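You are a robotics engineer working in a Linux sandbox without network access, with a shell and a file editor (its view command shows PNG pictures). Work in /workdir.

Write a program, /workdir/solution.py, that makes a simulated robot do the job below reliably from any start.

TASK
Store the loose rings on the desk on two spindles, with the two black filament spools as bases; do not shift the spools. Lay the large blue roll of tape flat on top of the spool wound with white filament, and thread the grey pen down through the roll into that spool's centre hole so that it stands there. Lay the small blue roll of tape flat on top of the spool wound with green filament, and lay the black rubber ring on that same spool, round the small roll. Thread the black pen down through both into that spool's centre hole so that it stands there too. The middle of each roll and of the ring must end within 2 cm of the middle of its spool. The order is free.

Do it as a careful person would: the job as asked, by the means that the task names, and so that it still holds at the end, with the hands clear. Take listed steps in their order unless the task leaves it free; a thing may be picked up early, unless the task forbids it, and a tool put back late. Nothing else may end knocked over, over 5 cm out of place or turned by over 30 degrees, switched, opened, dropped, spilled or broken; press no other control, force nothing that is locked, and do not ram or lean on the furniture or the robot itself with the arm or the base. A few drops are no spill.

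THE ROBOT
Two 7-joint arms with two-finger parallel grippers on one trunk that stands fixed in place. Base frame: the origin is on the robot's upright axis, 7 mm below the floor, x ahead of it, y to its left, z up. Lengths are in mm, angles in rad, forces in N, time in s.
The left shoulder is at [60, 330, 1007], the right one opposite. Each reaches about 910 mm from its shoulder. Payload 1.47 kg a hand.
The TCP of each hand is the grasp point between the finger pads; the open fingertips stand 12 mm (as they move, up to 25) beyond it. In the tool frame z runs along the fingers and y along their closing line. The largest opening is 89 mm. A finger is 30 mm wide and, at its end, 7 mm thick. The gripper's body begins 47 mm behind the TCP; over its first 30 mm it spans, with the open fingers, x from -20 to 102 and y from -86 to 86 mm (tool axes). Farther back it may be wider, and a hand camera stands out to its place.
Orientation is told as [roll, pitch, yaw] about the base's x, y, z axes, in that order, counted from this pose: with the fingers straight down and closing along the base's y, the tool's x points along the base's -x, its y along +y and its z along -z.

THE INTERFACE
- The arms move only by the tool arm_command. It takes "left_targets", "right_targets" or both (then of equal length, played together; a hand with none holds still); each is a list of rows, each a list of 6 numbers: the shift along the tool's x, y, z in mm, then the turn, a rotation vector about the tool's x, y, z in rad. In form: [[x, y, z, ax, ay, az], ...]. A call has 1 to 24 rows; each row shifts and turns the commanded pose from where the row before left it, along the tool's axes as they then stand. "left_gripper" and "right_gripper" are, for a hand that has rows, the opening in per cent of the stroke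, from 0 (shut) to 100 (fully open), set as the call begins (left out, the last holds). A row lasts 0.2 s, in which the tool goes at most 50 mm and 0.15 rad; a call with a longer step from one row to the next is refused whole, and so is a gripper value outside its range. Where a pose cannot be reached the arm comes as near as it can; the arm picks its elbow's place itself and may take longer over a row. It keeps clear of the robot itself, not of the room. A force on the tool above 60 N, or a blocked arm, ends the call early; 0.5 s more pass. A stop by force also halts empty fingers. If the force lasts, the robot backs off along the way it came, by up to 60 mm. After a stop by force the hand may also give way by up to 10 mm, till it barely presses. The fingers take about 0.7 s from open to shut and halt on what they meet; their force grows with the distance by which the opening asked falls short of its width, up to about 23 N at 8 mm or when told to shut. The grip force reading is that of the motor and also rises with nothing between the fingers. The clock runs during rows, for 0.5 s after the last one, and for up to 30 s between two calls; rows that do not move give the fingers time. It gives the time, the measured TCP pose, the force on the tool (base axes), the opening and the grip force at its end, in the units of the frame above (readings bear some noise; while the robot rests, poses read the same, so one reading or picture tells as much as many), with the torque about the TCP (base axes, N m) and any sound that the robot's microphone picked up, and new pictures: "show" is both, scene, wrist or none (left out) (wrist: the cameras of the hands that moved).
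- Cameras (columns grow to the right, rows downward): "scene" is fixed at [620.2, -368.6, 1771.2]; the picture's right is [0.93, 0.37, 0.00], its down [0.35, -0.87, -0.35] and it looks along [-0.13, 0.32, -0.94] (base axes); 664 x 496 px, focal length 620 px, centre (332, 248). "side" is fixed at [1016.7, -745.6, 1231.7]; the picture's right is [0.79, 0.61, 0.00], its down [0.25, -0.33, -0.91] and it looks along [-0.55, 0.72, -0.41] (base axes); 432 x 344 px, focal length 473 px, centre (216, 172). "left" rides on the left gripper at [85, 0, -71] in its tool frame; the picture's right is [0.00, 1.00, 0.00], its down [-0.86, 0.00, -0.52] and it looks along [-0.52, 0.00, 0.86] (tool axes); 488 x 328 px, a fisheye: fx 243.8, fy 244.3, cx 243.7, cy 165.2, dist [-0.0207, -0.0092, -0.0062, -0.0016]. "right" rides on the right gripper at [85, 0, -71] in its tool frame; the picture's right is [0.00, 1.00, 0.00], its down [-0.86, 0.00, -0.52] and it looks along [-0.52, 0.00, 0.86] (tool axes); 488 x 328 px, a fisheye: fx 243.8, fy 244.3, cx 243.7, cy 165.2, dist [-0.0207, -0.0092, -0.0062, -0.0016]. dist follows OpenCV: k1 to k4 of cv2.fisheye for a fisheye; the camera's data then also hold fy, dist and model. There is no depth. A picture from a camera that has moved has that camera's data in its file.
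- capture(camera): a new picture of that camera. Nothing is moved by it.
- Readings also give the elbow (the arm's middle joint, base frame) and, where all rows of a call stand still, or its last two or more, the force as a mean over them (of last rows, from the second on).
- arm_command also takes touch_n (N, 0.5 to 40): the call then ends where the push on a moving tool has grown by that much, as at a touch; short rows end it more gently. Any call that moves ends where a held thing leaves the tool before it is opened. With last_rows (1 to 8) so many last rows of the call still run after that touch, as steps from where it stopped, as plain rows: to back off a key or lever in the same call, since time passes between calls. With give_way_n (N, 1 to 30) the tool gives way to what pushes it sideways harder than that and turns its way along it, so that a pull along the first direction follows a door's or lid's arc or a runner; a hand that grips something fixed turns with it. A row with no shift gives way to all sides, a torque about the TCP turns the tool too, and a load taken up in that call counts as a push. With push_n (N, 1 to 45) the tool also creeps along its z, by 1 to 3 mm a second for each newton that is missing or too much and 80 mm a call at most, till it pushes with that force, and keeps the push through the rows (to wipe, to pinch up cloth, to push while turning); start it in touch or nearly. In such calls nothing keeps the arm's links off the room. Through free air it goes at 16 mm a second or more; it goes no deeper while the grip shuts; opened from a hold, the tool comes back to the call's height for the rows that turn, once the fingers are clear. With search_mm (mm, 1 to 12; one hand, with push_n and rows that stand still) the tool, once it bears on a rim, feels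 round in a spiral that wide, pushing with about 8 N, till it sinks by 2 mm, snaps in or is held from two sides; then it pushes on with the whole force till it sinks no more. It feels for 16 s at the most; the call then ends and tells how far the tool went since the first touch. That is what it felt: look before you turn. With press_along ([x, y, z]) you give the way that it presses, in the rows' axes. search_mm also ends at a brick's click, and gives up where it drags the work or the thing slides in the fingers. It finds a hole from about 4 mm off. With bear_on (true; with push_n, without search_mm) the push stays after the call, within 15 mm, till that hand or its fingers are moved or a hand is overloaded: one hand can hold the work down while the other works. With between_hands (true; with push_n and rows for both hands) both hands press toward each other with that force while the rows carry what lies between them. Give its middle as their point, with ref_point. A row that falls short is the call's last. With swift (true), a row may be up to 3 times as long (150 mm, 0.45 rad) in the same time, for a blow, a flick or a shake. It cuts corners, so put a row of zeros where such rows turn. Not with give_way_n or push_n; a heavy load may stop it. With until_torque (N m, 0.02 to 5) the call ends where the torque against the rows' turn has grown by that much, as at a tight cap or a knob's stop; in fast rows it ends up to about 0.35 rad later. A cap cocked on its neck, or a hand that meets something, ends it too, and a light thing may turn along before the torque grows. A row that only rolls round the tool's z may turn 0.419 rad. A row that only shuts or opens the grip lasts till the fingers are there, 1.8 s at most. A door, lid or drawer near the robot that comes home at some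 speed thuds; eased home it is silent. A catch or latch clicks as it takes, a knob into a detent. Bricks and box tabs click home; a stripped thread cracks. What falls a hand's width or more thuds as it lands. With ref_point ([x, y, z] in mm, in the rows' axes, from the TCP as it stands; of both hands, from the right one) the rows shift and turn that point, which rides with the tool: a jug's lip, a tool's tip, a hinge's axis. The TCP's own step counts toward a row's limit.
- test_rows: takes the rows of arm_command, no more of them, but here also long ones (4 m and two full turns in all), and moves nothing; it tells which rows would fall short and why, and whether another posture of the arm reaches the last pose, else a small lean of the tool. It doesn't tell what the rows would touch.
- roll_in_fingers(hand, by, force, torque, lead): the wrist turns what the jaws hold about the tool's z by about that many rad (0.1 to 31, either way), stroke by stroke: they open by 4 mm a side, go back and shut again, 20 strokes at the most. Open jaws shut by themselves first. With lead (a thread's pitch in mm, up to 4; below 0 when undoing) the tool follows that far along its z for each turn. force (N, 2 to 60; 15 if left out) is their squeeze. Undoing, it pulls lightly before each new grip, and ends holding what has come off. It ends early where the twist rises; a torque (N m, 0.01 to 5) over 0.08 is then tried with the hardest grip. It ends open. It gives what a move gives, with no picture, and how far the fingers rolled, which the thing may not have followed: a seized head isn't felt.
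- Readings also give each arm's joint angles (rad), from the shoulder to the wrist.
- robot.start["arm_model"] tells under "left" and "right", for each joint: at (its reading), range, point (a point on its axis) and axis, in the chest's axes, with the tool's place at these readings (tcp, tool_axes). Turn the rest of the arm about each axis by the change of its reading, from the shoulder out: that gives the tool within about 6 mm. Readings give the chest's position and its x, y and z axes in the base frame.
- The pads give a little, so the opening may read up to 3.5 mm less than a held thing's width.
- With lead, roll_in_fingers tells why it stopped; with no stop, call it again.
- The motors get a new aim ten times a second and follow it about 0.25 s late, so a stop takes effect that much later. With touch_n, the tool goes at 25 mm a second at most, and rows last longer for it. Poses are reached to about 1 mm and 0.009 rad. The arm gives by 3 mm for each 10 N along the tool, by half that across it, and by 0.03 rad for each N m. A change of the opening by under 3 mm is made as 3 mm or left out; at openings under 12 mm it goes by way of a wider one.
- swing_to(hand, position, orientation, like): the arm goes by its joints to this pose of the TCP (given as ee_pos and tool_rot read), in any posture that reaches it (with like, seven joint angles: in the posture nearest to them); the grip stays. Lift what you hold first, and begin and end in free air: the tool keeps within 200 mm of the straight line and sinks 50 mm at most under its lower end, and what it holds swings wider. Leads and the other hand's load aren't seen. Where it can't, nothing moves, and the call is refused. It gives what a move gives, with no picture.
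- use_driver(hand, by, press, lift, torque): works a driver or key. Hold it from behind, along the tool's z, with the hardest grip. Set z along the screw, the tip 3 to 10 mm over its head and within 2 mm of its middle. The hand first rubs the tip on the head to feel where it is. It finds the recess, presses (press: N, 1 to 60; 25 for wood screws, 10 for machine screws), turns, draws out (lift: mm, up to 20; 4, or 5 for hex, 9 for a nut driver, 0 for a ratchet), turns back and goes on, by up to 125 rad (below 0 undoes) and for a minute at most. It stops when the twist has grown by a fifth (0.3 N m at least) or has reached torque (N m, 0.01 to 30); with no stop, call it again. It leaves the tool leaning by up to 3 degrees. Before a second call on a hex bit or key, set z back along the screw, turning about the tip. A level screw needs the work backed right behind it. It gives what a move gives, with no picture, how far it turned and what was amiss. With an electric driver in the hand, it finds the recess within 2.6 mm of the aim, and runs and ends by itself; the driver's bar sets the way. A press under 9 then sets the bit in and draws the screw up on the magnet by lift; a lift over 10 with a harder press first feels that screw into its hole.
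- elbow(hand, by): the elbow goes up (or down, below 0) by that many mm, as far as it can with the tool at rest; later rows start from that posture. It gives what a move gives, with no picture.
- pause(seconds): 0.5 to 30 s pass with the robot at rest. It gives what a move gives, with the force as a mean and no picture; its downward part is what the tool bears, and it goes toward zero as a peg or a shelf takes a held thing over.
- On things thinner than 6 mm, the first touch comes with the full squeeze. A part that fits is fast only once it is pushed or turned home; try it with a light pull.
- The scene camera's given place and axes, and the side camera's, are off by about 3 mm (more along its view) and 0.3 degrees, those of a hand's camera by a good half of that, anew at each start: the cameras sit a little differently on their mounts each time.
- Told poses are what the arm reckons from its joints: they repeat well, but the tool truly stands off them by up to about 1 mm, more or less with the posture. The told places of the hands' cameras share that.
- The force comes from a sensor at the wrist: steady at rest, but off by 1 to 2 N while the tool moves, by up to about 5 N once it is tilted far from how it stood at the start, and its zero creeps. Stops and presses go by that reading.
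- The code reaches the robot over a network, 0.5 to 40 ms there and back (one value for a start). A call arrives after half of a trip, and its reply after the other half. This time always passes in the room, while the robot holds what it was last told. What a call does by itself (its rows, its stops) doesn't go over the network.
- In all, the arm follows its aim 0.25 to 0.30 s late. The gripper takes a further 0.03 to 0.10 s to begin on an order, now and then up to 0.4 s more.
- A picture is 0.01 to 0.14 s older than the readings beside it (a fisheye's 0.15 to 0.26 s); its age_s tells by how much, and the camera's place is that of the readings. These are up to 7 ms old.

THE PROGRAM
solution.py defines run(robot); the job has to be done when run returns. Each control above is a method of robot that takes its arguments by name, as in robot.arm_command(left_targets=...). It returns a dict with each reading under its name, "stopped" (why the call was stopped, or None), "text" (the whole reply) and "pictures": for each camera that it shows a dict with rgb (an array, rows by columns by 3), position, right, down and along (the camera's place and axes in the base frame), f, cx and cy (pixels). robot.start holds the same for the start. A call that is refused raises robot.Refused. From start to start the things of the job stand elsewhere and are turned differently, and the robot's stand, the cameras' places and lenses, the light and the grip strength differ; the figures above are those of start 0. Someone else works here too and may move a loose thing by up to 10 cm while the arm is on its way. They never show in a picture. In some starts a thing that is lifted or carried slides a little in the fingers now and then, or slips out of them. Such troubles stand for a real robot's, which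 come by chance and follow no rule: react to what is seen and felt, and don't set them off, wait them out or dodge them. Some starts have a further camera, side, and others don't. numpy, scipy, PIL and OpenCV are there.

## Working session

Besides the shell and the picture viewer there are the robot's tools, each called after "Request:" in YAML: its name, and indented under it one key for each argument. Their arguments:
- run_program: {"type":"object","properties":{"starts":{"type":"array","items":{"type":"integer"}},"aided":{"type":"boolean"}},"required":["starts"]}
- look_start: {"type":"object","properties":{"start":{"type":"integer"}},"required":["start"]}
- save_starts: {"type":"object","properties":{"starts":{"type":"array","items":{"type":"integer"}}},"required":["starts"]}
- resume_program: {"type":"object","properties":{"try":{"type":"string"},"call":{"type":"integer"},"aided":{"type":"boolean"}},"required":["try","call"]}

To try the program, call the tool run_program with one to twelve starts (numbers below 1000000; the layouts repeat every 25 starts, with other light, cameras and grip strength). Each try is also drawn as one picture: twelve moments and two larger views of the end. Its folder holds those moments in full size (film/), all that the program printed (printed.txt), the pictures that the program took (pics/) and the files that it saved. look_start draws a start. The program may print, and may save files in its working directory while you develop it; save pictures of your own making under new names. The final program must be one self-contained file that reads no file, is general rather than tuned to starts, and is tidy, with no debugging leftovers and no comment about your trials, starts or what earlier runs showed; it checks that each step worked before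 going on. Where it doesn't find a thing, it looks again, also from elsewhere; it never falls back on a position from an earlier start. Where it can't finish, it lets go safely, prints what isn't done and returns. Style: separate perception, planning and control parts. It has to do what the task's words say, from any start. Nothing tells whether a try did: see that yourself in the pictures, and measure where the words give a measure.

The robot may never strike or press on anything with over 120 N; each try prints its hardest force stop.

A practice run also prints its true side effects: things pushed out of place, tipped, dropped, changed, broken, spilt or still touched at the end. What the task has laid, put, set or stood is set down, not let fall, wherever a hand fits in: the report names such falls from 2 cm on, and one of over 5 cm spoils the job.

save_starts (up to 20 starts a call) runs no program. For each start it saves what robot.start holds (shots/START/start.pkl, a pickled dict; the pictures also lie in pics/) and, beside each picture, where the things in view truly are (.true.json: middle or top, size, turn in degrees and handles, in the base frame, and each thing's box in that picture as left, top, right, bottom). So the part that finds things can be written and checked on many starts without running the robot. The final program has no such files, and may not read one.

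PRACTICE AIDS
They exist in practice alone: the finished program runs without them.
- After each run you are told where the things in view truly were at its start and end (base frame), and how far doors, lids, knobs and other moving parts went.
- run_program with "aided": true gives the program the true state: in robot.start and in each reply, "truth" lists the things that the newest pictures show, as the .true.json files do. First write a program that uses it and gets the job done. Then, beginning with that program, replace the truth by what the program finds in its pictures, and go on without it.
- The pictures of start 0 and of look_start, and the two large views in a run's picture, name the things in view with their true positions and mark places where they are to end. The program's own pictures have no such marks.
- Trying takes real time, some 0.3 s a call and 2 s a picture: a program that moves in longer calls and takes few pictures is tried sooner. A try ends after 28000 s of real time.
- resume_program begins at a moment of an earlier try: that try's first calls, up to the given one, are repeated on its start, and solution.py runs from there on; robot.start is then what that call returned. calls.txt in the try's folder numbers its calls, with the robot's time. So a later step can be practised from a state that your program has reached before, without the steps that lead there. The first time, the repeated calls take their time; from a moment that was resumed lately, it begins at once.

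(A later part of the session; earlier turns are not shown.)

```bash
cd /workdir && sed -n 1,420p src/1_perception.py
```

```text
# ======================================================================================
# Perception
# ======================================================================================

# Tones are mixes of log red, green and blue: lightness, warmth and greenness.
TONE_MIX = np.array([[1 / 3, 1 / 3, 1 / 3], [1.0, 0.0, -1.0], [-0.5, 1.0, -0.5]], np.float32)
FISHEYE_FIELD = 1.0
CORE_THICKNESS = 3.0
MAP_CELL = 2.0
FAINT, FAIR, SURE = 0.45, 0.68, 0.88


def ramp(values, low, high):
    return np.clip((values - low) / (high - low), 0.0, 1.0)


def sample(image, pixels):
    """The image's values at pixels (N x 2 or M x N x 2), zero outside it."""
    grid = pixels.reshape(-1, *pixels.shape[-2:]).astype(np.float32)
    return cv2.remap(image, grid, None, cv2.INTER_LINEAR).reshape(pixels.shape[:-1] + image.shape[2:])


class View:
    """A picture and its camera."""

    def __init__(self, picture):
        self.eye = np.array(picture["position"], float)
        self.axes = np.array([picture["right"], picture["down"], picture["along"]], float)
        self.focal = np.array([picture["f"], picture.get("fy", picture["f"])])
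        self.middle = np.array([picture["cx"], picture["cy"]])
        self.distortion = [*picture["dist"][::-1], 1.0] if picture.get("model") == "fisheye" else None
        rgb = picture["rgb"].astype(np.float32)
        self.tones = np.log(cv2.GaussianBlur(rgb, (0, 0), 0.8) + 6.0) @ TONE_MIX.T
        self.usable = self._usable_part(rgb.shape[:2])
        self.coarse_edges, self.fine_edges = (self._edge_tensor(rgb, blur) for blur in (1.8, 0.9))

    def _usable_part(self, size):
        usable = np.pad(np.ones(np.subtract(size, 4), np.float32), 2)
        if self.distortion:
            offsets = (np.moveaxis(np.indices(size)[::-1], 0, -1) - self.middle) / self.focal
            usable[np.linalg.norm(offsets, axis=-1) > np.polyval(self.distortion, FISHEYE_FIELD)] = 0.0
        return usable

    def _edge_tensor(self, rgb, blur):
        """Products of the colours' slopes (xx, xy, yy), in units of the picture's grain."""
        down, right = np.gradient(np.log(cv2.GaussianBlur(rgb, (0, 0), blur) + 40.0), axis=(0, 1))
        slopes = [slope @ (TONE_MIX.T * np.float32([1.0, 0.9, 0.6])) for slope in (right, down)]
        tensor = np.stack([(slopes[i] * slopes[j]).sum(-1) for i, j in ((0, 0), (0, 1), (1, 1))], -1)
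        grain = np.median((tensor[..., 0] + tensor[..., 2])[self.usable > 0])
        return tensor / np.float32(max(grain, (0.005 / blur) ** 2))

    def project(self, points):
        local = (points - self.eye) @ self.axes.T
        if self.distortion:
            radius = np.maximum(np.hypot(local[..., 0], local[..., 1]), 1e-6)
            angle = np.minimum(np.arctan2(radius, local[..., 2]), 1.3)
            scale = angle * np.polyval(self.distortion, angle ** 2) / radius
        else:
            scale = 1 / np.maximum(local[..., 2], 1.0)
        return local[..., :2] * scale[..., None] * self.focal + self.middle

    def shows(self, points, things=()):
        """Which points are in the picture and not hidden behind one of the things."""
        shown = sample(self.usable, self.project(points)) > 0.99
        if things:
            rays = points + np.geomspace(2.0, 170.0, 30)[:, None, None] * unit(self.eye - points)
            for thing in things:
                shown &= thing.distance(rays).min(0) > -0.6
        return shown

    def normals(self, points, directions):
        """The normals, in the picture, of lines that run through the points in these directions."""
        return unit(self.project(points + directions) - self.project(points)) @ [[0, 1], [-1, 0]]

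    def tones_at(self, points):
        return sample(self.tones, self.project(points))

    def edge_support(self, points, normals, coarse=False):
        """From 0 to 1, how clearly edges run through the points, square to the normals in the picture."""
        xx, xy, yy = np.moveaxis(sample(self.coarse_edges if coarse else self.fine_edges, self.project(points)), -1, 0)
        x, y = np.moveaxis(normals, -1, 0)
        crosswise = np.maximum(xx * x * x + 2 * xy * x * y + yy * y * y, 0.0)
        strength = np.maximum(np.sqrt(crosswise) - np.sqrt(np.maximum(xx + yy - crosswise, 0.0)), 0.0)
        return strength / (strength + 5.0)


class HandCamera:
    """Makes views of a hand camera's pictures, in which the fingertips tell how it sits on its mount."""

    # The ends of a fingertip's edges: across the finger, outward from its pad, forward from its end.
    FINGERTIP_EDGES = np.array([
        [(15, 2.8, -1.7), (15, 6.2, -1.7)], [(15, 7.2, -2), (15, 7.2, -17)],
        [(15, 8, -19.5), (15, 10, -19.5)], [(15, 10.9, -22), (15, 10.9, -38)],
        [(-12, 0, -2), (12, 0, -2)], [(-14.2, 0, -4), (-14.2, 0, -30)]])

    def __init__(self):
        self.offsets = []

    def view(self, picture, tool_pose, opening):
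        view = View(picture)
        offset, support = self._offset(view, tool_pose, opening)
        if support > 0.38:
            self.offsets.append(offset)
        if self.offsets:
            view.eye += tool_pose[:3, :3] @ np.median(self.offsets, 0)
        self._leave_out_hand(view, tool_pose, opening)
        return view

    def _offset(self, view, tool_pose, opening):
        """The camera's offset from its told place, in the tool frame, and how well the picture bears it out."""
        edges = self.FINGERTIP_EDGES + [0.0, opening / 2, fingertip_reach(opening)]
        starts, ends = np.moveaxis(apply(tool_pose, np.concatenate([edges, edges * [1, -1, 1]])), 1, 0)
        points = np.concatenate(np.linspace(starts, ends, 6))
        normals = view.normals(points, np.tile(unit(ends - starts), (6, 1)))
        best = np.zeros(3)
        for step in (1.2, 0.3):
            trials = best + step * np.array(list(product(range(-5, 6), repeat=3)))
            support = view.edge_support(points - (trials @ tool_pose[:3, :3].T)[:, None], normals, step > 1).mean(1)
            best = trials[np.argmax(support - 0.0005 * (trials ** 2).sum(1))]
        return best, support.max()

    @staticmethod
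    def _leave_out_hand(view, tool_pose, opening):
        centres, radii, is_finger = hand_balls(round(opening))
        for side in (-1, 1):
            own = (side * centres[:, 1] >= 0) & (centres[:, 2] > CAMERA_PLACE[2] + 5.0)
            for part in (own & is_finger, own & (centres[:, 2] < 0.0)):
                rim = centres[part, None] + radii[part, None, None] * spokes(UP, 8)
                pixels = view.project(apply(tool_pose, rim.reshape(-1, 3)))
                cv2.fillConvexPoly(view.usable, cv2.convexHull(pixels.round().astype(np.int32)), 0.0)
        view.usable = cv2.erode(view.usable, np.ones((7, 7)))


def find_desk(view, height):
    """The desk is warmer and lighter than its surroundings, along two long edges and its free end."""
    ahead, leftward = np.meshgrid(np.arange(-200.0, 1400.0, 3.0), np.arange(-1100.0, 1100.0, 3.0), indexing="ij")
    points = np.dstack([ahead, leftward, np.full(ahead.shape, height)])
    woodiness = ndimage.gaussian_filter(view.tones_at(points) @ [0.3, 1.05, -0.7], 1.0)
    slopes = np.dstack(np.gradient(woodiness))
    steepness = np.linalg.norm(slopes, axis=-1)
    chosen = (steepness > 0.012) & ndimage.binary_erosion(view.shows(points), iterations=4)
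    places, inward = points[chosen][:, :2], slopes[chosen] / (steepness[chosen, None] + 0.015)
    offsets = np.arange(-1800.0, 1800.0, 2.0)

    def votes(normal, sign=1.0, among=True):
        weights = np.clip(sign * inward @ normal, 0.0, 1.0) ** 4 * among
        counts = np.bincount(((places @ normal - offsets[0]) / 2.0 + 0.5).astype(int), weights, len(offsets))
        return np.sqrt(ndimage.gaussian_filter1d(counts, 1.2))

    def frame(heading):
        along = np.array([np.cos(heading), np.sin(heading)])
        forward = np.array([along[1], -along[0]])
        front_votes = np.roll(ndimage.maximum_filter1d(votes(forward, -1.0), 15), -int(DESK_DEPTH / 2.0))
        sides = votes(forward) * front_votes
        back = offsets[sides.argmax()]
        inset = DESK_DEPTH / 2 - np.abs(places @ forward - back - DESK_DEPTH / 2)
        ends = votes(along, among=inset > 0)
        end = offsets[ends.argmax()]
        edge_run = (places @ along - end)[(np.abs(inset) < 12) & (np.abs(inward @ forward) > 0.6)]
        stops_there = (np.abs(edge_run - 150) < 150).sum() / ((np.abs(edge_run) < 300).sum() + 1)
        desk = Desk(np.r_[along * end + forward * back, height], np.array([[*along, 0.0], [*forward, 0.0], UP]))
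        return sides.max() * ends.max() * stops_there, desk

    rough = max(np.radians(np.arange(0.0, 360.0, 0.8)), key=lambda heading: frame(heading)[0])
    return max(map(frame, rough + np.radians(np.arange(-0.8, 0.9, 0.2))), key=lambda found: found[0])[1]


def outline(thing, eye):
    """Points on a thing's edges as they appear from the eye, and the edges' directions there."""
    shape = thing.shape
    if thing.name in PENS:
        side = unit(np.cross(thing.axis, eye - thing.centre))
        towards = np.cross(side, thing.axis)
        points = [np.linspace(thing.foot, thing.top, 36) + sign * shape.outer * side for sign in (-1, 1)]
        for end in (thing.foot, thing.top):
            bulge = -np.sign((eye - end) @ (end - thing.centre)) * 0.8 * shape.outer * towards
            points.append(end + bulge + np.linspace(-2.0, 2.0, 6)[:, None] * side)
        return np.concatenate(points), np.repeat([thing.axis, side], [72, 12], axis=0)
    outward = spokes(thing.axis, 48)
    tangents = np.cross(thing.axis, outward)
    if shape.rounding:
        core = thing.centre + outward * (shape.inner + shape.outer) / 2
        circles = [core + sign * shape.rounding * unit(np.cross(tangents, eye - core)) for sign in (-1, 1)]
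    else:
        bore = shape.inner + CORE_THICKNESS * (thing.name in ROLLS)
        circles = [thing.top + shape.outer * outward, thing.foot + shape.outer * outward, thing.top + bore * outward]
    return np.concatenate(circles), np.tile(tangents, (len(circles), 1))


def face(thing, eye):
    """Points well within a thing's outline, on the surface that is turned to the eye."""
    shape = thing.shape
    if thing.name in PENS:
        side = unit(np.cross(thing.axis, eye - thing.centre))
        return np.linspace(thing.foot, thing.top, 38)[1:-1] + shape.outer * np.cross(side, thing.axis)
    circle = spokes(thing.axis, 36) * (shape.inner + shape.outer + CORE_THICKNESS * (thing.name in ROLLS)) / 2
    if shape.rounding:
        return thing.centre + circle + shape.rounding * unit(eye - thing.centre - circle)
    return thing.top + circle


@dataclass(frozen=True)
class Sighting:
    """A thing as a picture shows it: the shares of it that are in view, that have edges, that have its colour."""
    thing: Thing
    motion: np.ndarray
    in_view: float
    edges: float
    colour: float

    @property
    def quality(self):
        return self.edges * ramp(self.colour, -0.2, 0.6) * min(1.0, self.in_view / 0.4)


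class Sight:
    """Finds and measures things in one view, telling their colours by the desk's."""

    def __init__(self, view, desk):
        self.view, self.desk = view, desk
        spots = desk.to_base(list(product(np.arange(20, 1100, 12), np.arange(20, DESK_DEPTH - 20, 12), [0])))
        wood = view.tones_at(spots)[view.shows(spots)]
        if len(wood) < 10:
            raise Setback("the desk is not in view")
        light, warmth, green = np.moveaxis(view.tones - np.median(wood[wood[:, 1] >= np.median(wood[:, 1])], 0), -1, 0)
        self.blue = ramp(-warmth, 0.6, 0.85)
        self.red = ramp(np.maximum(warmth, warmth / 2 - green), 0.2, 0.4)
        self.drab = np.maximum(ramp(-warmth, 0.15, 0.33), ramp(-light, 0.6, 1.0)) * ramp(warmth, -1.15, -0.9)
        self.unlike_wood = -warmth - 0.35 * light

    def _colour_map(self, name):
        return self.blue if name in ROLLS else self.red if name == TOY else self.drab

    def _marks(self, things, hiding):
        """What shows of the things: edge points, their normals in the picture, and points on each face."""
        view, hiding = self.view, [*things, *hiding]
        points, directions = map(np.concatenate, zip(*(outline(thing, view.eye) for thing in things)))
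        shown = view.shows(points, hiding)
        faces = [spots[view.shows(spots, hiding)] for spots in (face(thing, view.eye) for thing in things)]
        return points[shown], view.normals(points, directions)[shown], faces

    def _colour_match(self, things, faces, motions):
        matches = [sample(self._colour_map(thing.name), self.view.project(apply(motions, spots)))
                   for thing, spots in zip(things, faces) if len(spots)]
        return np.concatenate(matches, -1).mean(-1) if matches else np.zeros(len(motions))

    def fit(self, things, shift, twist=(0.0, 0.0, 0.0), frame=None, hiding=(), squash=0.0):
        """Moves the things as one until their outlines lie on the picture's edges.

        Shift and twist say how far off they may be along and about the frame's axes, squash by what
        share they may be shortened along its y. The search draws motions at random, each round
        from the spread of the best ones of the round before.
        """
        frame = make_pose(np.eye(3), things[0].centre) if frame is None else frame
        leeway, random = np.r_[shift, twist, squash / 2], np.random.default_rng(0)

        def motion(steps, rigid=False):
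            steps = steps * leeway
            local = make_pose(Rotation.from_rotvec(steps[..., 3:6]).as_matrix(), steps[..., :3])
            if not rigid:
                local[..., 1, :] *= 1.0 - squash - steps[..., 6:]
            return frame @ local @ np.linalg.inv(frame)

        mean, trials = np.zeros(7), random.standard_normal((900, 7)) * (leeway > 0)
        for stage in range(12):
            current = motion(mean, rigid=True)
            moved = [thing.moved(current) for thing in things]
            points, normals, faces = self._marks(moved, hiding)
            if len(points) < 12:
                return Sighting(moved[0], current, 0.0, 0.0, 0.0)
            changes = motion(trials) @ np.linalg.inv(current)
            support = self.view.edge_support(apply(changes, points), normals, coarse=stage < 3)
            colour = self._colour_match(moved, faces, changes)
            best = trials[np.argsort(0.003 * (trials ** 2).sum(1) - support.mean(1) - 0.25 * colour)[:20]]
            mean = best.mean(0)
            trials = np.r_[[mean], best, mean + 0.3 * random.standard_normal((200, 20)) @ (best - mean)]
        return Sighting(moved[0], current, len(points) / 84, ramp(support[0], 0.15, 0.35).mean(), colour[0])

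    def refit(self, things, leeway, hiding):
        """Fits things that rest where they are thought to, give or take the leeway."""
        thing = things[0]
        sighting = self.fit(things, (leeway, leeway, 1.5), (0.0, 0.0, 0.008 * leeway * (thing.name in PENS)), None, hiding)
        settling = make_pose(np.eye(3), UP * (thing.centre - sighting.thing.centre))
        return replace(sighting, thing=sighting.thing.moved(settling), motion=settling @ sighting.motion)

    def search(self, name, known):
        """Sightings of what may be a thing that lies on the desk, clear of the known ones."""
        guesses = self._pen_guesses(name) if name in PENS else self._round_guesses(name)
        sightings = [self.refit([guess], 3.0, known) for guess in guesses if not any(map(guess.takes_place_of, known))]
        return [sighting for sighting in sightings if not any(map(sighting.thing.takes_place_of, known))]

    def toy(self):
        return next(iter(self._round_guesses(TOY)), None)

    def _plan_view(self, image, height):
        """The points of a level grid over the work area, the image there, and where that is known."""
        along, forward = np.meshgrid(np.arange(-90.0, WORK_AREA_LENGTH + 190.0, MAP_CELL),
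                                     np.arange(-90.0, DESK_DEPTH + 90.0, MAP_CELL), indexing="ij")
        points = self.desk.to_base(np.dstack([along, forward, np.full(along.shape, height)]))
        return points, sample(image, self.view.project(points)), self.view.shows(points)

    def _peaks(self, scores, points, count):
        """The grid cells over the work area that score highest, each higher than those round it."""
        in_area = (self.desk.inset(points) > -8.0) & (self.desk.from_base(points)[..., 0] < WORK_AREA_LENGTH + 60.0)
        scores = ndimage.gaussian_filter(scores, 0.7) * in_area
        cells = np.argwhere((scores > 0.25) & (scores == ndimage.maximum_filter(scores, 11)))
        return sorted(map(tuple, cells), key=lambda cell: -scores[cell])[:count]

    def _round_guesses(self, name, lift=0.0, count=4):
        """Places where a round thing may lie flat, at a height over the desk."""
        shape = SHAPES[name]
        widest = shape.length / 2 if name in (RING, TOY) else shape.length
        points, colour, known = self._plan_view(self._colour_map(name), lift + widest)
        steps = np.arange(-40, 41) * MAP_CELL
        radius = np.hypot(*np.meshgrid(steps, steps))
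        bore = 0.0 if name in SPOOLS else shape.inner
        body = (radius >= bore) & (radius <= shape.outer)
        margin = ~body & (radius >= bore - 10.0) & (radius <= shape.outer + 10.0)
        scores = cv2.filter2D(np.where(known, colour, 0.3).astype(np.float32), -1, body / body.sum() - 0.8 * margin / margin.sum())
        return [Thing(name, points[cell] + UP * (shape.length / 2 - widest), UP) for cell in self._peaks(scores, points, count)]

    def _pen_guesses(self, name, lift=0.0, count=8):
        """Places where a pen may lie level, at a height over the desk: stripes with wood on both sides."""
        points, image, known = self._plan_view(self.unlike_wood, lift + PEN_SHAPE.outer)
        known = ndimage.binary_erosion(known, iterations=4)
        known &= self.desk.from_base(points)[..., 1] > 6.0
        doubt = np.where(known & (self.desk.inset(points) > 8.0), 0.0, 0.25).astype(np.float32)
        cells = np.moveaxis(np.indices(image.shape)[::-1], 0, -1)
        offsets = np.moveaxis(np.indices((73, 73)) - 36, 0, -1) * MAP_CELL
        headings, scores = np.radians(np.arange(0, 180, 3)), []
        for heading in headings:
            along, side = np.array([[np.cos(heading), np.sin(heading)], [-np.sin(heading), np.cos(heading)]])
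            flanks = np.maximum(*(sample(image, cells + sign * side[::-1] * 9.0 / MAP_CELL) for sign in (-1, 1)))
            line = ramp(-np.abs(offsets @ side), -2.5, 0.0) * (np.abs(offsets @ along) < PEN_SHAPE.length / 2)
            scores.append(cv2.filter2D(np.maximum(ramp(image - flanks, 0.04, 0.28) * known, doubt), -1, line / line.sum()))
        best = headings[np.argmax(scores, 0)]
        return [Thing(name, points[cell], np.array([np.cos(best[cell]), np.sin(best[cell]), 0.0]) @ self.desk.axes)
                for cell in self._peaks(np.max(scores, 0) - 0.1, points, count)]

    def spindle_length(self, spool):
        """The length of pen that clearly stands out of a spool's hole, however it leans.

        A piece counts where it has an edge on both sides; blue or wood in its place counts against it.
        """
        view = self.view
        side = unit(np.cross(UP, view.eye - spool.top))
        trials = np.array(list(product(np.linspace(-12, 12, 25), np.linspace(-0.5, 0.5, 71), (-0.3, 0.0, 0.3))))
        shift, sideways, forward = trials.T[..., None, None]
        axes = unit(UP + sideways * side + forward * np.cross(side, UP))
        spots = spool.top + shift * side + np.arange(15.0, 90.0, 3.0)[:, None] * axes
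        flanks, normals = np.cross(axes, unit(view.eye - spots)), view.normals(spots, axes)
        edges = np.minimum(*(view.edge_support(spots + sign * PEN_SHAPE.outer * unit(flanks), normals) for sign in (-1, 1)))
        pixels = view.project(spots)
        marks = (ramp(edges, 0.15, 0.35) - 2.0 * (1.0 - sample(self.drab, pixels))) * sample(view.usable, pixels)
        return float((3.0 * np.linalg.norm(flanks, axis=-1) * marks).sum(1).max())

    def lightness(self, pen):
        """How light a pen is against the desk beside it."""
        spots = face(pen, self.view.eye)
        side = 11.0 * unit(np.cross(pen.axis, self.view.eye - pen.centre))
        beside = np.maximum(self.view.tones_at(spots + side), self.view.tones_at(spots - side))
        return float(np.percentile((self.view.tones_at(spots) - beside)[self.view.shows(spots), 0], 40))

    def greenness(self, spool):
        """How much greener than its flange a spool's winding is, on the side that faces the camera."""
        outward = spokes(UP, 120)
        outward = outward[outward @ unit((self.view.eye - spool.centre) * LEVEL) > 0.75]
        spots = np.concatenate([spool.foot + 54.0 * outward + UP * height for height in range(6, 26, 2)])
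        flange = self.view.tones_at(face(spool, self.view.eye))
        return float(np.percentile(self.view.tones_at(spots)[:, 2], 70) - np.median(flange[:, 2]))


class Tracker:
    """Keeps the world up to date with what the pictures show."""

    def __init__(self, world):
        self.world = world
        self.shades = {}

    def _accept(self, sighting):
        """Notes a sighting if it is good enough; less is asked of dark things on a black spool."""
        dark_on_dark = sighting.thing.name not in ROLLS and self.world.base_under(sighting.thing)
        if sighting.quality < (FAINT if dark_on_dark else FAIR):
            return False
        self.world.note(sighting.thing)
        return True

    def confirm(self, sight, name, leeway=8.0):
        """Measures a thing where it is thought to be. Tells whether it is there."""
        thing = self.world.things[name]
        if thing.is_upright_pen:
            return sight.spindle_length(self.world.things[BASE_OF[name]]) > 8.0
        return self._accept(sight.refit([thing], leeway, self.world.others(name)))

    def confirm_stack(self, sight, spool, held=()):
        """Measures a spool with the rings on it. As these hide it, a small shift counts only if it is bare."""
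        stack = [thing for thing in self.world.stack(spool) if thing.name not in PENS]
        sighting = sight.refit(stack, 4.0, [*self.world.others(*(thing.name for thing in stack)), *held])
        if sighting.quality > FAIR and (len(stack) == 1 or level_distance(sighting.thing.centre, stack[0].centre) > 7.0):
            for thing in stack:
                self.world.note(thing.moved(sighting.motion))
        return sighting

    def confirm_neighbours(self, sight, name):
        """Measures the loose things that lie near a thing."""
        centre = self.world.things[name].centre
        for thing in self.world.others(name, TOY, *SPOOLS):
            if thing.distance(centre) < 130.0 and not self.world.is_stored(thing.name):
                self.confirm(sight, thing.name, 5.0)

    def locate(self, sight, name):
        """Finds a thing, where it was or elsewhere in view. Tells whether it did."""
        known, last = self.world.others(name), self.world.things.get(name)
        sightings = [sight.refit([last], 6.0, known)] if last and not last.is_upright_pen else []
        if not sightings or sightings[0].quality < SURE:
            sightings += sight.search(name, known)
        best = max(sightings, key=lambda sighting: sighting.quality, default=None)
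        if best is None or not self._accept(best):
```

```bash
cd /workdir && sed -n 420,470p src/1_perception.py; cat src/3_control.py src/4_job.py
```

```text
        if best is None or not self._accept(best):
            return False
        if name in PENS and not any(thing.is_upright_pen for thing in self.world.others()):
            self._tell_apart(name, sight.lightness(best.thing), BLACK_PEN, GREY_PEN)
        return True

    def _tell_apart(self, name, shade, lesser, greater):
        """Notes the shade of one of two like things, and swaps their names where the shades say so."""
        shades, things = self.shades, self.world.things
        shades[name] = shade
        if shades.get(lesser, -np.inf) > shades.get(greater, np.inf):
            shades[lesser], shades[greater] = shades[greater], shades[lesser]
            things[lesser], things[greater] = replace(things[greater], name=lesser), replace(things[lesser], name=greater)

    def identify_spools(self, sights):
        """Takes the desk's height and the filaments' colours from a slanting sight of each spool."""
        rough = [self.world.things[name] for name in SPOOLS]
        sightings = [sight.fit([spool], (6.0, 6.0, 6.0), hiding=self.world.others(spool.name))
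                     for sight, spool in zip(sights, rough)]
        if min(sighting.quality for sighting in sightings) < FAIR:
            raise Setback("the spools are not where they seemed to be")
        spools = [sighting.thing for sighting in sightings]
        shades = [sight.greenness(spool) for sight, spool in zip(sights, spools)]
        if np.ptp(shades) < 0.12:
            raise Setback("the spools look alike from here")
        self.world.set_desk_height(np.mean([spool.foot[2] for spool in spools]))
        for name, index in zip((WHITE_SPOOL, GREEN_SPOOL), np.argsort(shades)):
            self.shades[name] = shades[index]
            self.world.note(Thing(name, spools[index].centre * LEVEL + self.world.things[name].centre * UP, UP))

    def seat(self, sight, held, tool_pose):
        """How a held thing sits in the fingers now, in the tool frame; the same one unless it clearly moved."""
        shift, twist, clearly = (((0.0, 1.5, 0.0), (0.0, 0.1, 0.0), 3.0) if held.name in PENS
                                 else ((2.0, 1.5, 2.0), (0.03, 0.05, 0.03), 4.5))
        sighting = sight.fit([held.moved(tool_pose)], shift, twist, tool_pose, self.world.others(held.name),
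                             RING_SQUASH * (held.name == RING))
        seen = sighting.thing.moved(np.linalg.inv(tool_pose))
        swing = angle_between(seen.axis, held.axis)
        if sighting.quality < FAINT or swing > 0.3:
            raise Slip(f"the {held.name} is askew in the fingers")
        return seen if max(np.linalg.norm(seen.foot - held.foot), swing * held.shape.outer) > clearly else held

# ======================================================================================
# Control
# ======================================================================================

ROWS_PER_CALL = 24
STILL_ROW = [0.0] * 6


class Arm:
    """Moves one arm and keeps its latest readings and its commanded pose."""

    def __init__(self, robot, hand):
        self.robot, self.hand, self.camera = robot, hand, HandCamera()
        self.kinematics = Kinematics(robot.start["arm_model"][hand], np.array(robot.start["chest position"]))
        self._read(robot.start)
        self.aim = self.pose
        self.held = None
        self.trail = []

    def _read(self, reply):
        rotation = Rotation.from_euler("xyz", reply[f"{self.hand}_tool_rot"]).as_matrix() @ FINGERS_DOWN
        self.pose = make_pose(rotation, reply[f"{self.hand}_ee_pos"])
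        self.posture = np.array(reply[f"{self.hand}_joint angles"])
        self.opening = reply[f"{self.hand}_width"]
        self.is_gripping = reply[f"{self.hand}_finger_force"] > 1.5
        return reply["stopped"]

    def _command(self, rows, **options):
        try:
            return self._read(self.robot.arm_command(**{f"{self.hand}_targets": rows}, **options))
        except self.robot.Refused as refusal:
            raise Setback(f"the {self.hand} arm refused a move: {refusal}") from refusal

    def _play(self, poses, **options):
        """Sends the tool through poses, a row each. Tells why it stopped early, if it did."""
        for first in range(0, len(poses), ROWS_PER_CALL):
            part = [self.aim, *poses[first:first + ROWS_PER_CALL]]
            stopped = self._command([np.concatenate(pose_step(a, b)).tolist() for a, b in zip(part, part[1:])],
                                    **options)
            self.aim = part[-1]
            if stopped:
                passed = np.concatenate([part[:1], *(straight_line(a, b, 0.2, 0.002) for a, b in zip(part, part[1:]))])
                nearest = passed[np.linalg.norm(passed[:, :3, 3] - self.pose[:3, 3], axis=1).argmin()]
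                self.aim = self.pose if "measured one" in stopped else nearest
                return stopped
            shift, spin = pose_step(self.pose, self.aim)
            if np.linalg.norm(shift) > 6.0 or np.linalg.norm(spin) > 0.05:
                self.aim = self.pose
                return "it fell short"
        return None

    def _check_hold(self, stopped):
        if self.held and (not self.is_gripping or "left the tool" in (stopped or "")):
            raise Slip(f"the {self.held.name} slipped")

    def glide(self, *waypoints, stride=28.0, twist=0.13):
        """Moves through free air: the TCP, or the foot of what is held, goes on straight lines."""
        pivot = self.held.foot if self.held else TCP
        stops = [self.aim, *waypoints]
        stopped = self._play(np.concatenate([straight_line(a, b, stride, twist, pivot, eased=True)
                                             for a, b in zip(stops, waypoints)]))
        self._check_hold(stopped)
        if stopped:
            raise Setback(f"the {self.hand} arm did not get through: {stopped}")

    def carry(self, way):
        """Glides through poses and remembers them as the way back."""
        for pose in way:
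            self.glide(pose)
            self.trail.append(pose)

    def feel(self, goal, stride, force):
        """Moves towards a pose until it meets something. Tells whether it did."""
        stopped = self._play(straight_line(self.aim, goal, stride, 0.03), touch_n=force)
        self._check_hold(stopped)
        return stopped is not None

    def picture(self):
        """The hand camera's view once the arm has come to rest."""
        self._read(self.robot.pause(seconds=0.5))
        self._check_hold(None)
        return self.camera.view(self.robot.capture(camera=self.hand)["pictures"][self.hand], self.pose, self.opening)

    def swing(self, posture, splits=2):
        """Moves by the joints; a swing that is refused as too wide is made in halves."""
        pose = self.kinematics.pose(posture)
        orientation = Rotation.from_matrix(pose[:3, :3] @ FINGERS_DOWN).as_euler("xyz")
        try:
            stopped = self._read(self.robot.swing_to(hand=self.hand, position=pose[:3, 3].tolist(),
                                                     orientation=orientation.tolist(), like=posture.tolist()))
        except self.robot.Refused as refusal:
            if not splits:
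                raise Setback(f"the {self.hand} arm cannot swing there: {refusal}") from refusal
            self.swing((self.posture + posture) / 2, splits - 1)
            self.swing(posture, splits - 1)
            return
        self.aim = self.pose if stopped else pose
        if stopped:
            raise Setback(f"the {self.hand} arm did not get through: {stopped}")

    def set_opening(self, opening):
        """Opens or shuts the fingers and waits until they rest."""
        for _ in range(3):
            before = self.opening
            self._command([STILL_ROW] * 2, **{f"{self.hand}_gripper": min(100.0, 100 * opening / FULL_OPENING)})
            if abs(self.opening - opening) < 1.5 or abs(self.opening - before) < 0.5:
                return



# ======================================================================================
# The job
# ======================================================================================

ROUNDS = 30
TRIES_PER_THING = 9
APPROACHES_PER_TRY = 6


class Job:
    """Stores one thing after the other; after any setback it lets go and looks at everything anew."""

    def __init__(self, robot):
        self.robot = robot
        self.arms = {hand: Arm(robot, hand) for hand in HANDS}
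        scene = View(robot.start["pictures"]["scene"])
        self.world = World(find_desk(scene, USUAL_DESK_HEIGHT))
        self.tracker, self.planner = Tracker(self.world), Planner(self.world, self.arms, scene.eye)
        self.parked, self.missing = set(), set(BASE_OF)
        self.tries = dict.fromkeys(BASE_OF, 0)
        self.round = 0

    def run(self):
        for self.round in range(ROUNDS):
            try:
                self.let_go()
                self.survey()
                if not self.next_thing():
                    break
                while name := self.next_thing():
                    self.tries[name] += 1
                    self.store(name)
            except Setback as setback:
                print(f"Setback: {setback}.")
        with suppress(Setback):
            self.let_go()
            self.park(*HANDS)
        for name in self.undone():
            print(f"Not done: the {name} is not on the {BASE_OF[name]}" + ", and was not found" * (name in self.missing))

    def undone(self):
        return [name for name in BASE_OF if name in self.missing or not self.world.is_stored(name)]

    def next_thing(self):
        return next((name for name in self.undone() if name not in self.missing and self.tries[name] < TRIES_PER_THING), None)

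    # ---------------------------------------------------------------- getting about

    def travel(self, hand, posture):
        arm = self.arms[hand]
        if np.abs(posture - arm.posture).max() > 0.01:
            for stop in self.planner.route(hand, posture, arm.opening):
                arm.swing(stop)

    def park(self, *hands):
        for hand in hands:
            if hand not in self.parked:
                self.travel(hand, self.planner.parking(hand))
                self.parked.add(hand)

    def reach_out(self, hand, posture):
        """Brings one arm into a posture, with the other one out of the way."""
        self.park(other_hand(hand))
        self.parked.discard(hand)
        self.travel(hand, posture)
        return self.arms[hand]

    # ---------------------------------------------------------------- looking

    def look(self, arm):
        return Sight(arm.picture(), self.world.desk)

    def look_at(self, point, slants, distance, variant=0):
        """A hand camera's sight of a point; other variants look from other sides."""
        hands_out = [hand for hand in HANDS if hand not in self.parked]
        for slant, hands in product(slants, (hands_out, HANDS)):
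            options = self.planner.viewpoints(point, hands, slant, distance)
            if options:
                return self.look(self.reach_out(*options[variant % len(options)]))
        raise Setback("no hand camera can be brought there")

    def look_around(self):
        """Sights of one part of the work area after the other."""
        for along, forward in ((0.25, 0.75), (0.25, 0.25), (0.75, 0.25), (0.75, 0.75)):
            point = self.world.desk.to_base([along * WORK_AREA_LENGTH, forward * DESK_DEPTH, 0.0])
            with suppress(Setback):
                yield self.look_at(point, (0.1, 0.4, 0.7), 330.0, self.round)

    def find(self, names, scene):
        """Finds things in the scene picture or else with the hand cameras. Returns those not found."""
        for sight in chain([scene], self.look_around()):
            names = [name for name in names if not self.tracker.locate(sight, name)]
            if not names:
                break
        return names

    def survey(self):
        """Finds out where everything is."""
        self.park(*HANDS)
        view = View(self.robot.capture(camera="scene")["pictures"]["scene"])
        if GREEN_SPOOL in self.tracker.shades:
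            self.survey_again(Sight(view, self.world.desk))
            return
        self.world.desk, self.world.things = find_desk(view, USUAL_DESK_HEIGHT), {}
        scene = Sight(view, self.world.desk)
        if toy := scene.toy():
            self.world.note(toy)
        missing = self.find([*SPOOLS, *BASE_OF], scene)
        if set(missing) & set(SPOOLS):
            raise Setback("the spools were not both found")
        self.tracker.identify_spools([self.look_at(self.world.things[name].top, (0.75, 0.9, 0.6), 260.0, self.round)
                                      for name in SPOOLS])
        self.missing = set(missing)

    def survey_again(self, scene):
        seen = [name for spool in SPOOLS for name in self.inspect(spool)]
        self.missing = set(self.find([name for name in (*SPOOLS, *BASE_OF) if name not in seen], scene))
        if self.missing & set(SPOOLS):
            raise Setback("the spools were not both found")

    def inspect(self, spool):
        """Looks closely at a spool and what should be on it. Returns the names of those that are there."""
        seen, stack = set(), [thing.name for thing in self.world.stack(spool)]
        for variant in range(3):
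            sight = self.look_at(self.world.things[spool].top, (0.6, 0.8, 0.4), 310.0, variant)
            if self.tracker.confirm_stack(sight, spool).quality > FAIR:
                seen.add(spool)
            seen.update([name for name in stack[1:] if name not in seen and self.tracker.confirm(sight, name)])
            if len(seen) == len(stack):
                break
        return seen

    # ---------------------------------------------------------------- handling

    def store(self, name):
        """Takes a thing to its spool, or first to a place on the desk from where that can be done."""
        for approach in range(APPROACHES_PER_TRY):
            thing, goal = self.world.things[name], self.world.goal(name)
            grasp = self.planner.grasp(thing, goal)
            plan = (grasp, goal) if grasp else self.planner.relay(thing, goal)
            if not plan:
                raise Setback(f"there is no way to take the {name}")
            grasp, goal = plan
            try:
                if self.pick_up(grasp, goal):
                    self.carry(self.arms[grasp.hand], goal)
                    self.put_down(self.arms[grasp.hand], goal)
                    return
            except Setback as setback:
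                if not isinstance(setback, Slip) or self.tries[name] > 2:
                    self.planner.failed.append(grasp)
                raise
            if approach > 2:
                self.planner.failed.append(grasp)
        raise Setback(f"the {name} could not be gripped")

    def pick_up(self, grasp, goal):
        """Comes down on a thing, looking at it at every stop, and grips it. Tells whether it is held."""
        name = grasp.thing.name
        arm = self.reach_out(grasp.hand, grasp.posture)
        arm.set_opening(grasp.opening)
        sight = self.look(arm)
        if not self.tracker.locate(sight, name):
            raise Setback(f"the {name} is no longer where it was")
        self.tracker.confirm_neighbours(sight, name)
        grasp = self.planner.adjusted(grasp, goal)
        if not grasp:
            return False
        above, look = way_out(grasp.pose)
        arm.glide(above)
        if self.lies_ready(arm, grasp) and self.descend(arm, grasp) and self.lies_ready(arm, grasp):
            arm.set_opening(GRIPS[name].during)
            if arm.is_gripping and abs(arm.opening - GRIPS[name].width) < 6.0:
                arm.held, arm.trail = grasp.held, [arm.aim]
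                return True
            arm.set_opening(grasp.opening)
        arm.glide(above, look)
        return False

    def lies_ready(self, arm, grasp):
        name = grasp.thing.name
        return (self.tracker.confirm(self.look(arm), name, 3.0)
                and level_distance(self.world.things[name].centre, grasp.thing.centre) < 7.0)

    def descend(self, arm, grasp):
        """Lowers the open fingers to a grasp, feeling for the desk where they come close to it."""
        desk = self.world.desk
        tip = lowest_fingertip(grasp.pose, grasp.opening)
        probing = tip[2] < desk.height + 4.0 and desk.inset(tip) > 8.0
        touched = (arm.feel(shifted(grasp.pose, UP * 5.0), 5.0, 4.0)
                   or arm.feel(shifted(grasp.pose, -UP * 9.0 * probing), 1.0, 2.0))
        rise = arm.pose[2, 3] - grasp.pose[2, 3] + (tip[2] - desk.height if probing else 1.5) if touched else 0.0
        if rise > 6.0:
            return False
        if probing:
            self.world.set_desk_height(desk.height + rise)
        if touched or probing:
            arm.glide(shifted(grasp.pose, UP * rise))
        return True

    def carry(self, arm, goal):
        """Takes what an arm holds to just over its goal, once it is seen to sit well in the fingers."""
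        way = self.plan_carry(arm, goal)
        first_legs = 2 if goal.is_upright_pen else 1
        arm.carry(way[:first_legs])
        arm.carry(self.plan_carry(arm, goal) if self.seat_has_changed(arm) else way[first_legs:])

    def plan_carry(self, arm, goal):
        way = self.planner.carry(arm.hand, arm.posture, arm.held, goal)
        if not way:
            raise Setback(f"there is no way to carry the {goal.name}")
        return way

    def seat_has_changed(self, arm):
        """Takes note of how a held thing sits. Sliding and swinging look alike in a pen, so it feels for the desk too."""
        sight, pose, aim = self.look(arm), arm.pose, arm.aim
        if self.tracker.seat(sight, arm.held, pose) is arm.held:
            return False
        height = arm.held.moved(pose).foot[2] - self.world.desk.height
        if arm.held.moved(pose).is_upright_pen and height < 25.0:
            if arm.feel(shifted(aim, -UP * (height + 4.0)), 1.0, 1.5):
                slide = arm.held.moved(arm.pose).foot[2] - self.world.desk.height
                arm.held = replace(arm.held, centre=arm.held.centre - slide * arm.held.axis)
            arm.glide(aim)
        arm.held = self.tracker.seat(sight, arm.held, pose)
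        return True

    def put_down(self, arm, goal):
        """Sets a held thing down at its goal and checks that it stays there."""
        name = goal.name
        if spool := self.world.base_under(goal):
            sight = self.look(arm)
            stack = self.tracker.confirm_stack(sight, spool, [arm.held.moved(arm.pose)])
            if stack.in_view > 0.5 and stack.quality < FAINT:
                raise Setback(f"the {spool} is no longer where it was")
            if name not in PENS:
                arm.held = self.tracker.seat(sight, arm.held, arm.pose)
            goal = self.world.goal(name)
        if not any(self.lower(arm, entry, final, goal) for entry, final in descents(arm.held, goal, arm.aim[:3, :3])):
            raise Setback(f"the {name} did not go down to its place")
        self.world.note(replace(goal, centre=arm.held.moved(arm.pose).centre * LEVEL + goal.centre * UP))
        self.release(arm)
        if not self.tracker.confirm(self.look(arm), name):
            raise Setback(f"the {name} is not seen where it was set down")

    def lower(self, arm, entry, final, goal):
        """Lowers a held thing until it bears. Tells whether that was at its goal; if not, it is raised again."""
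        hover = shifted(entry, UP * self.planner.hover_height(goal))
        arm.glide(hover)
        if not arm.feel(shifted(entry, UP * 5.0), 3.0, 3.0):
            if entry is not final:
                arm.glide(shifted(final, UP * 4.0), stride=3.0)
            arm.feel(shifted(final, -UP * 8.0), 1.0, 2.5)
        if arm.pose[2, 3] - final[2, 3] < (22.0 if goal.is_upright_pen else 9.0):
            return True
        arm.glide(hover)
        return False

    def release(self, arm):
        """Opens the fingers and draws the hand back as far as it can go."""
        opening, arm.held = GRIPS[arm.held.name].after, None
        arm.set_opening(opening)
        way = way_out(arm.aim)
        while way and arm.kinematics.follow(arm.posture, way) is None:
            way = way[:-1]
        if way:
            arm.glide(*way)

    def let_go(self):
        """Frees the hands: a thing that is still held goes back to where it was taken from."""
        for arm in self.arms.values():
            if arm.held and arm.is_gripping:
                with suppress(Setback):
                    arm.glide(*arm.trail[:0:-1], shifted(arm.trail[0], UP * 6.0))
                    arm.feel(arm.trail[0], 1.0, 3.0)
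            if arm.held:
                self.release(arm)


def run(robot):
    Job(robot).run()
```

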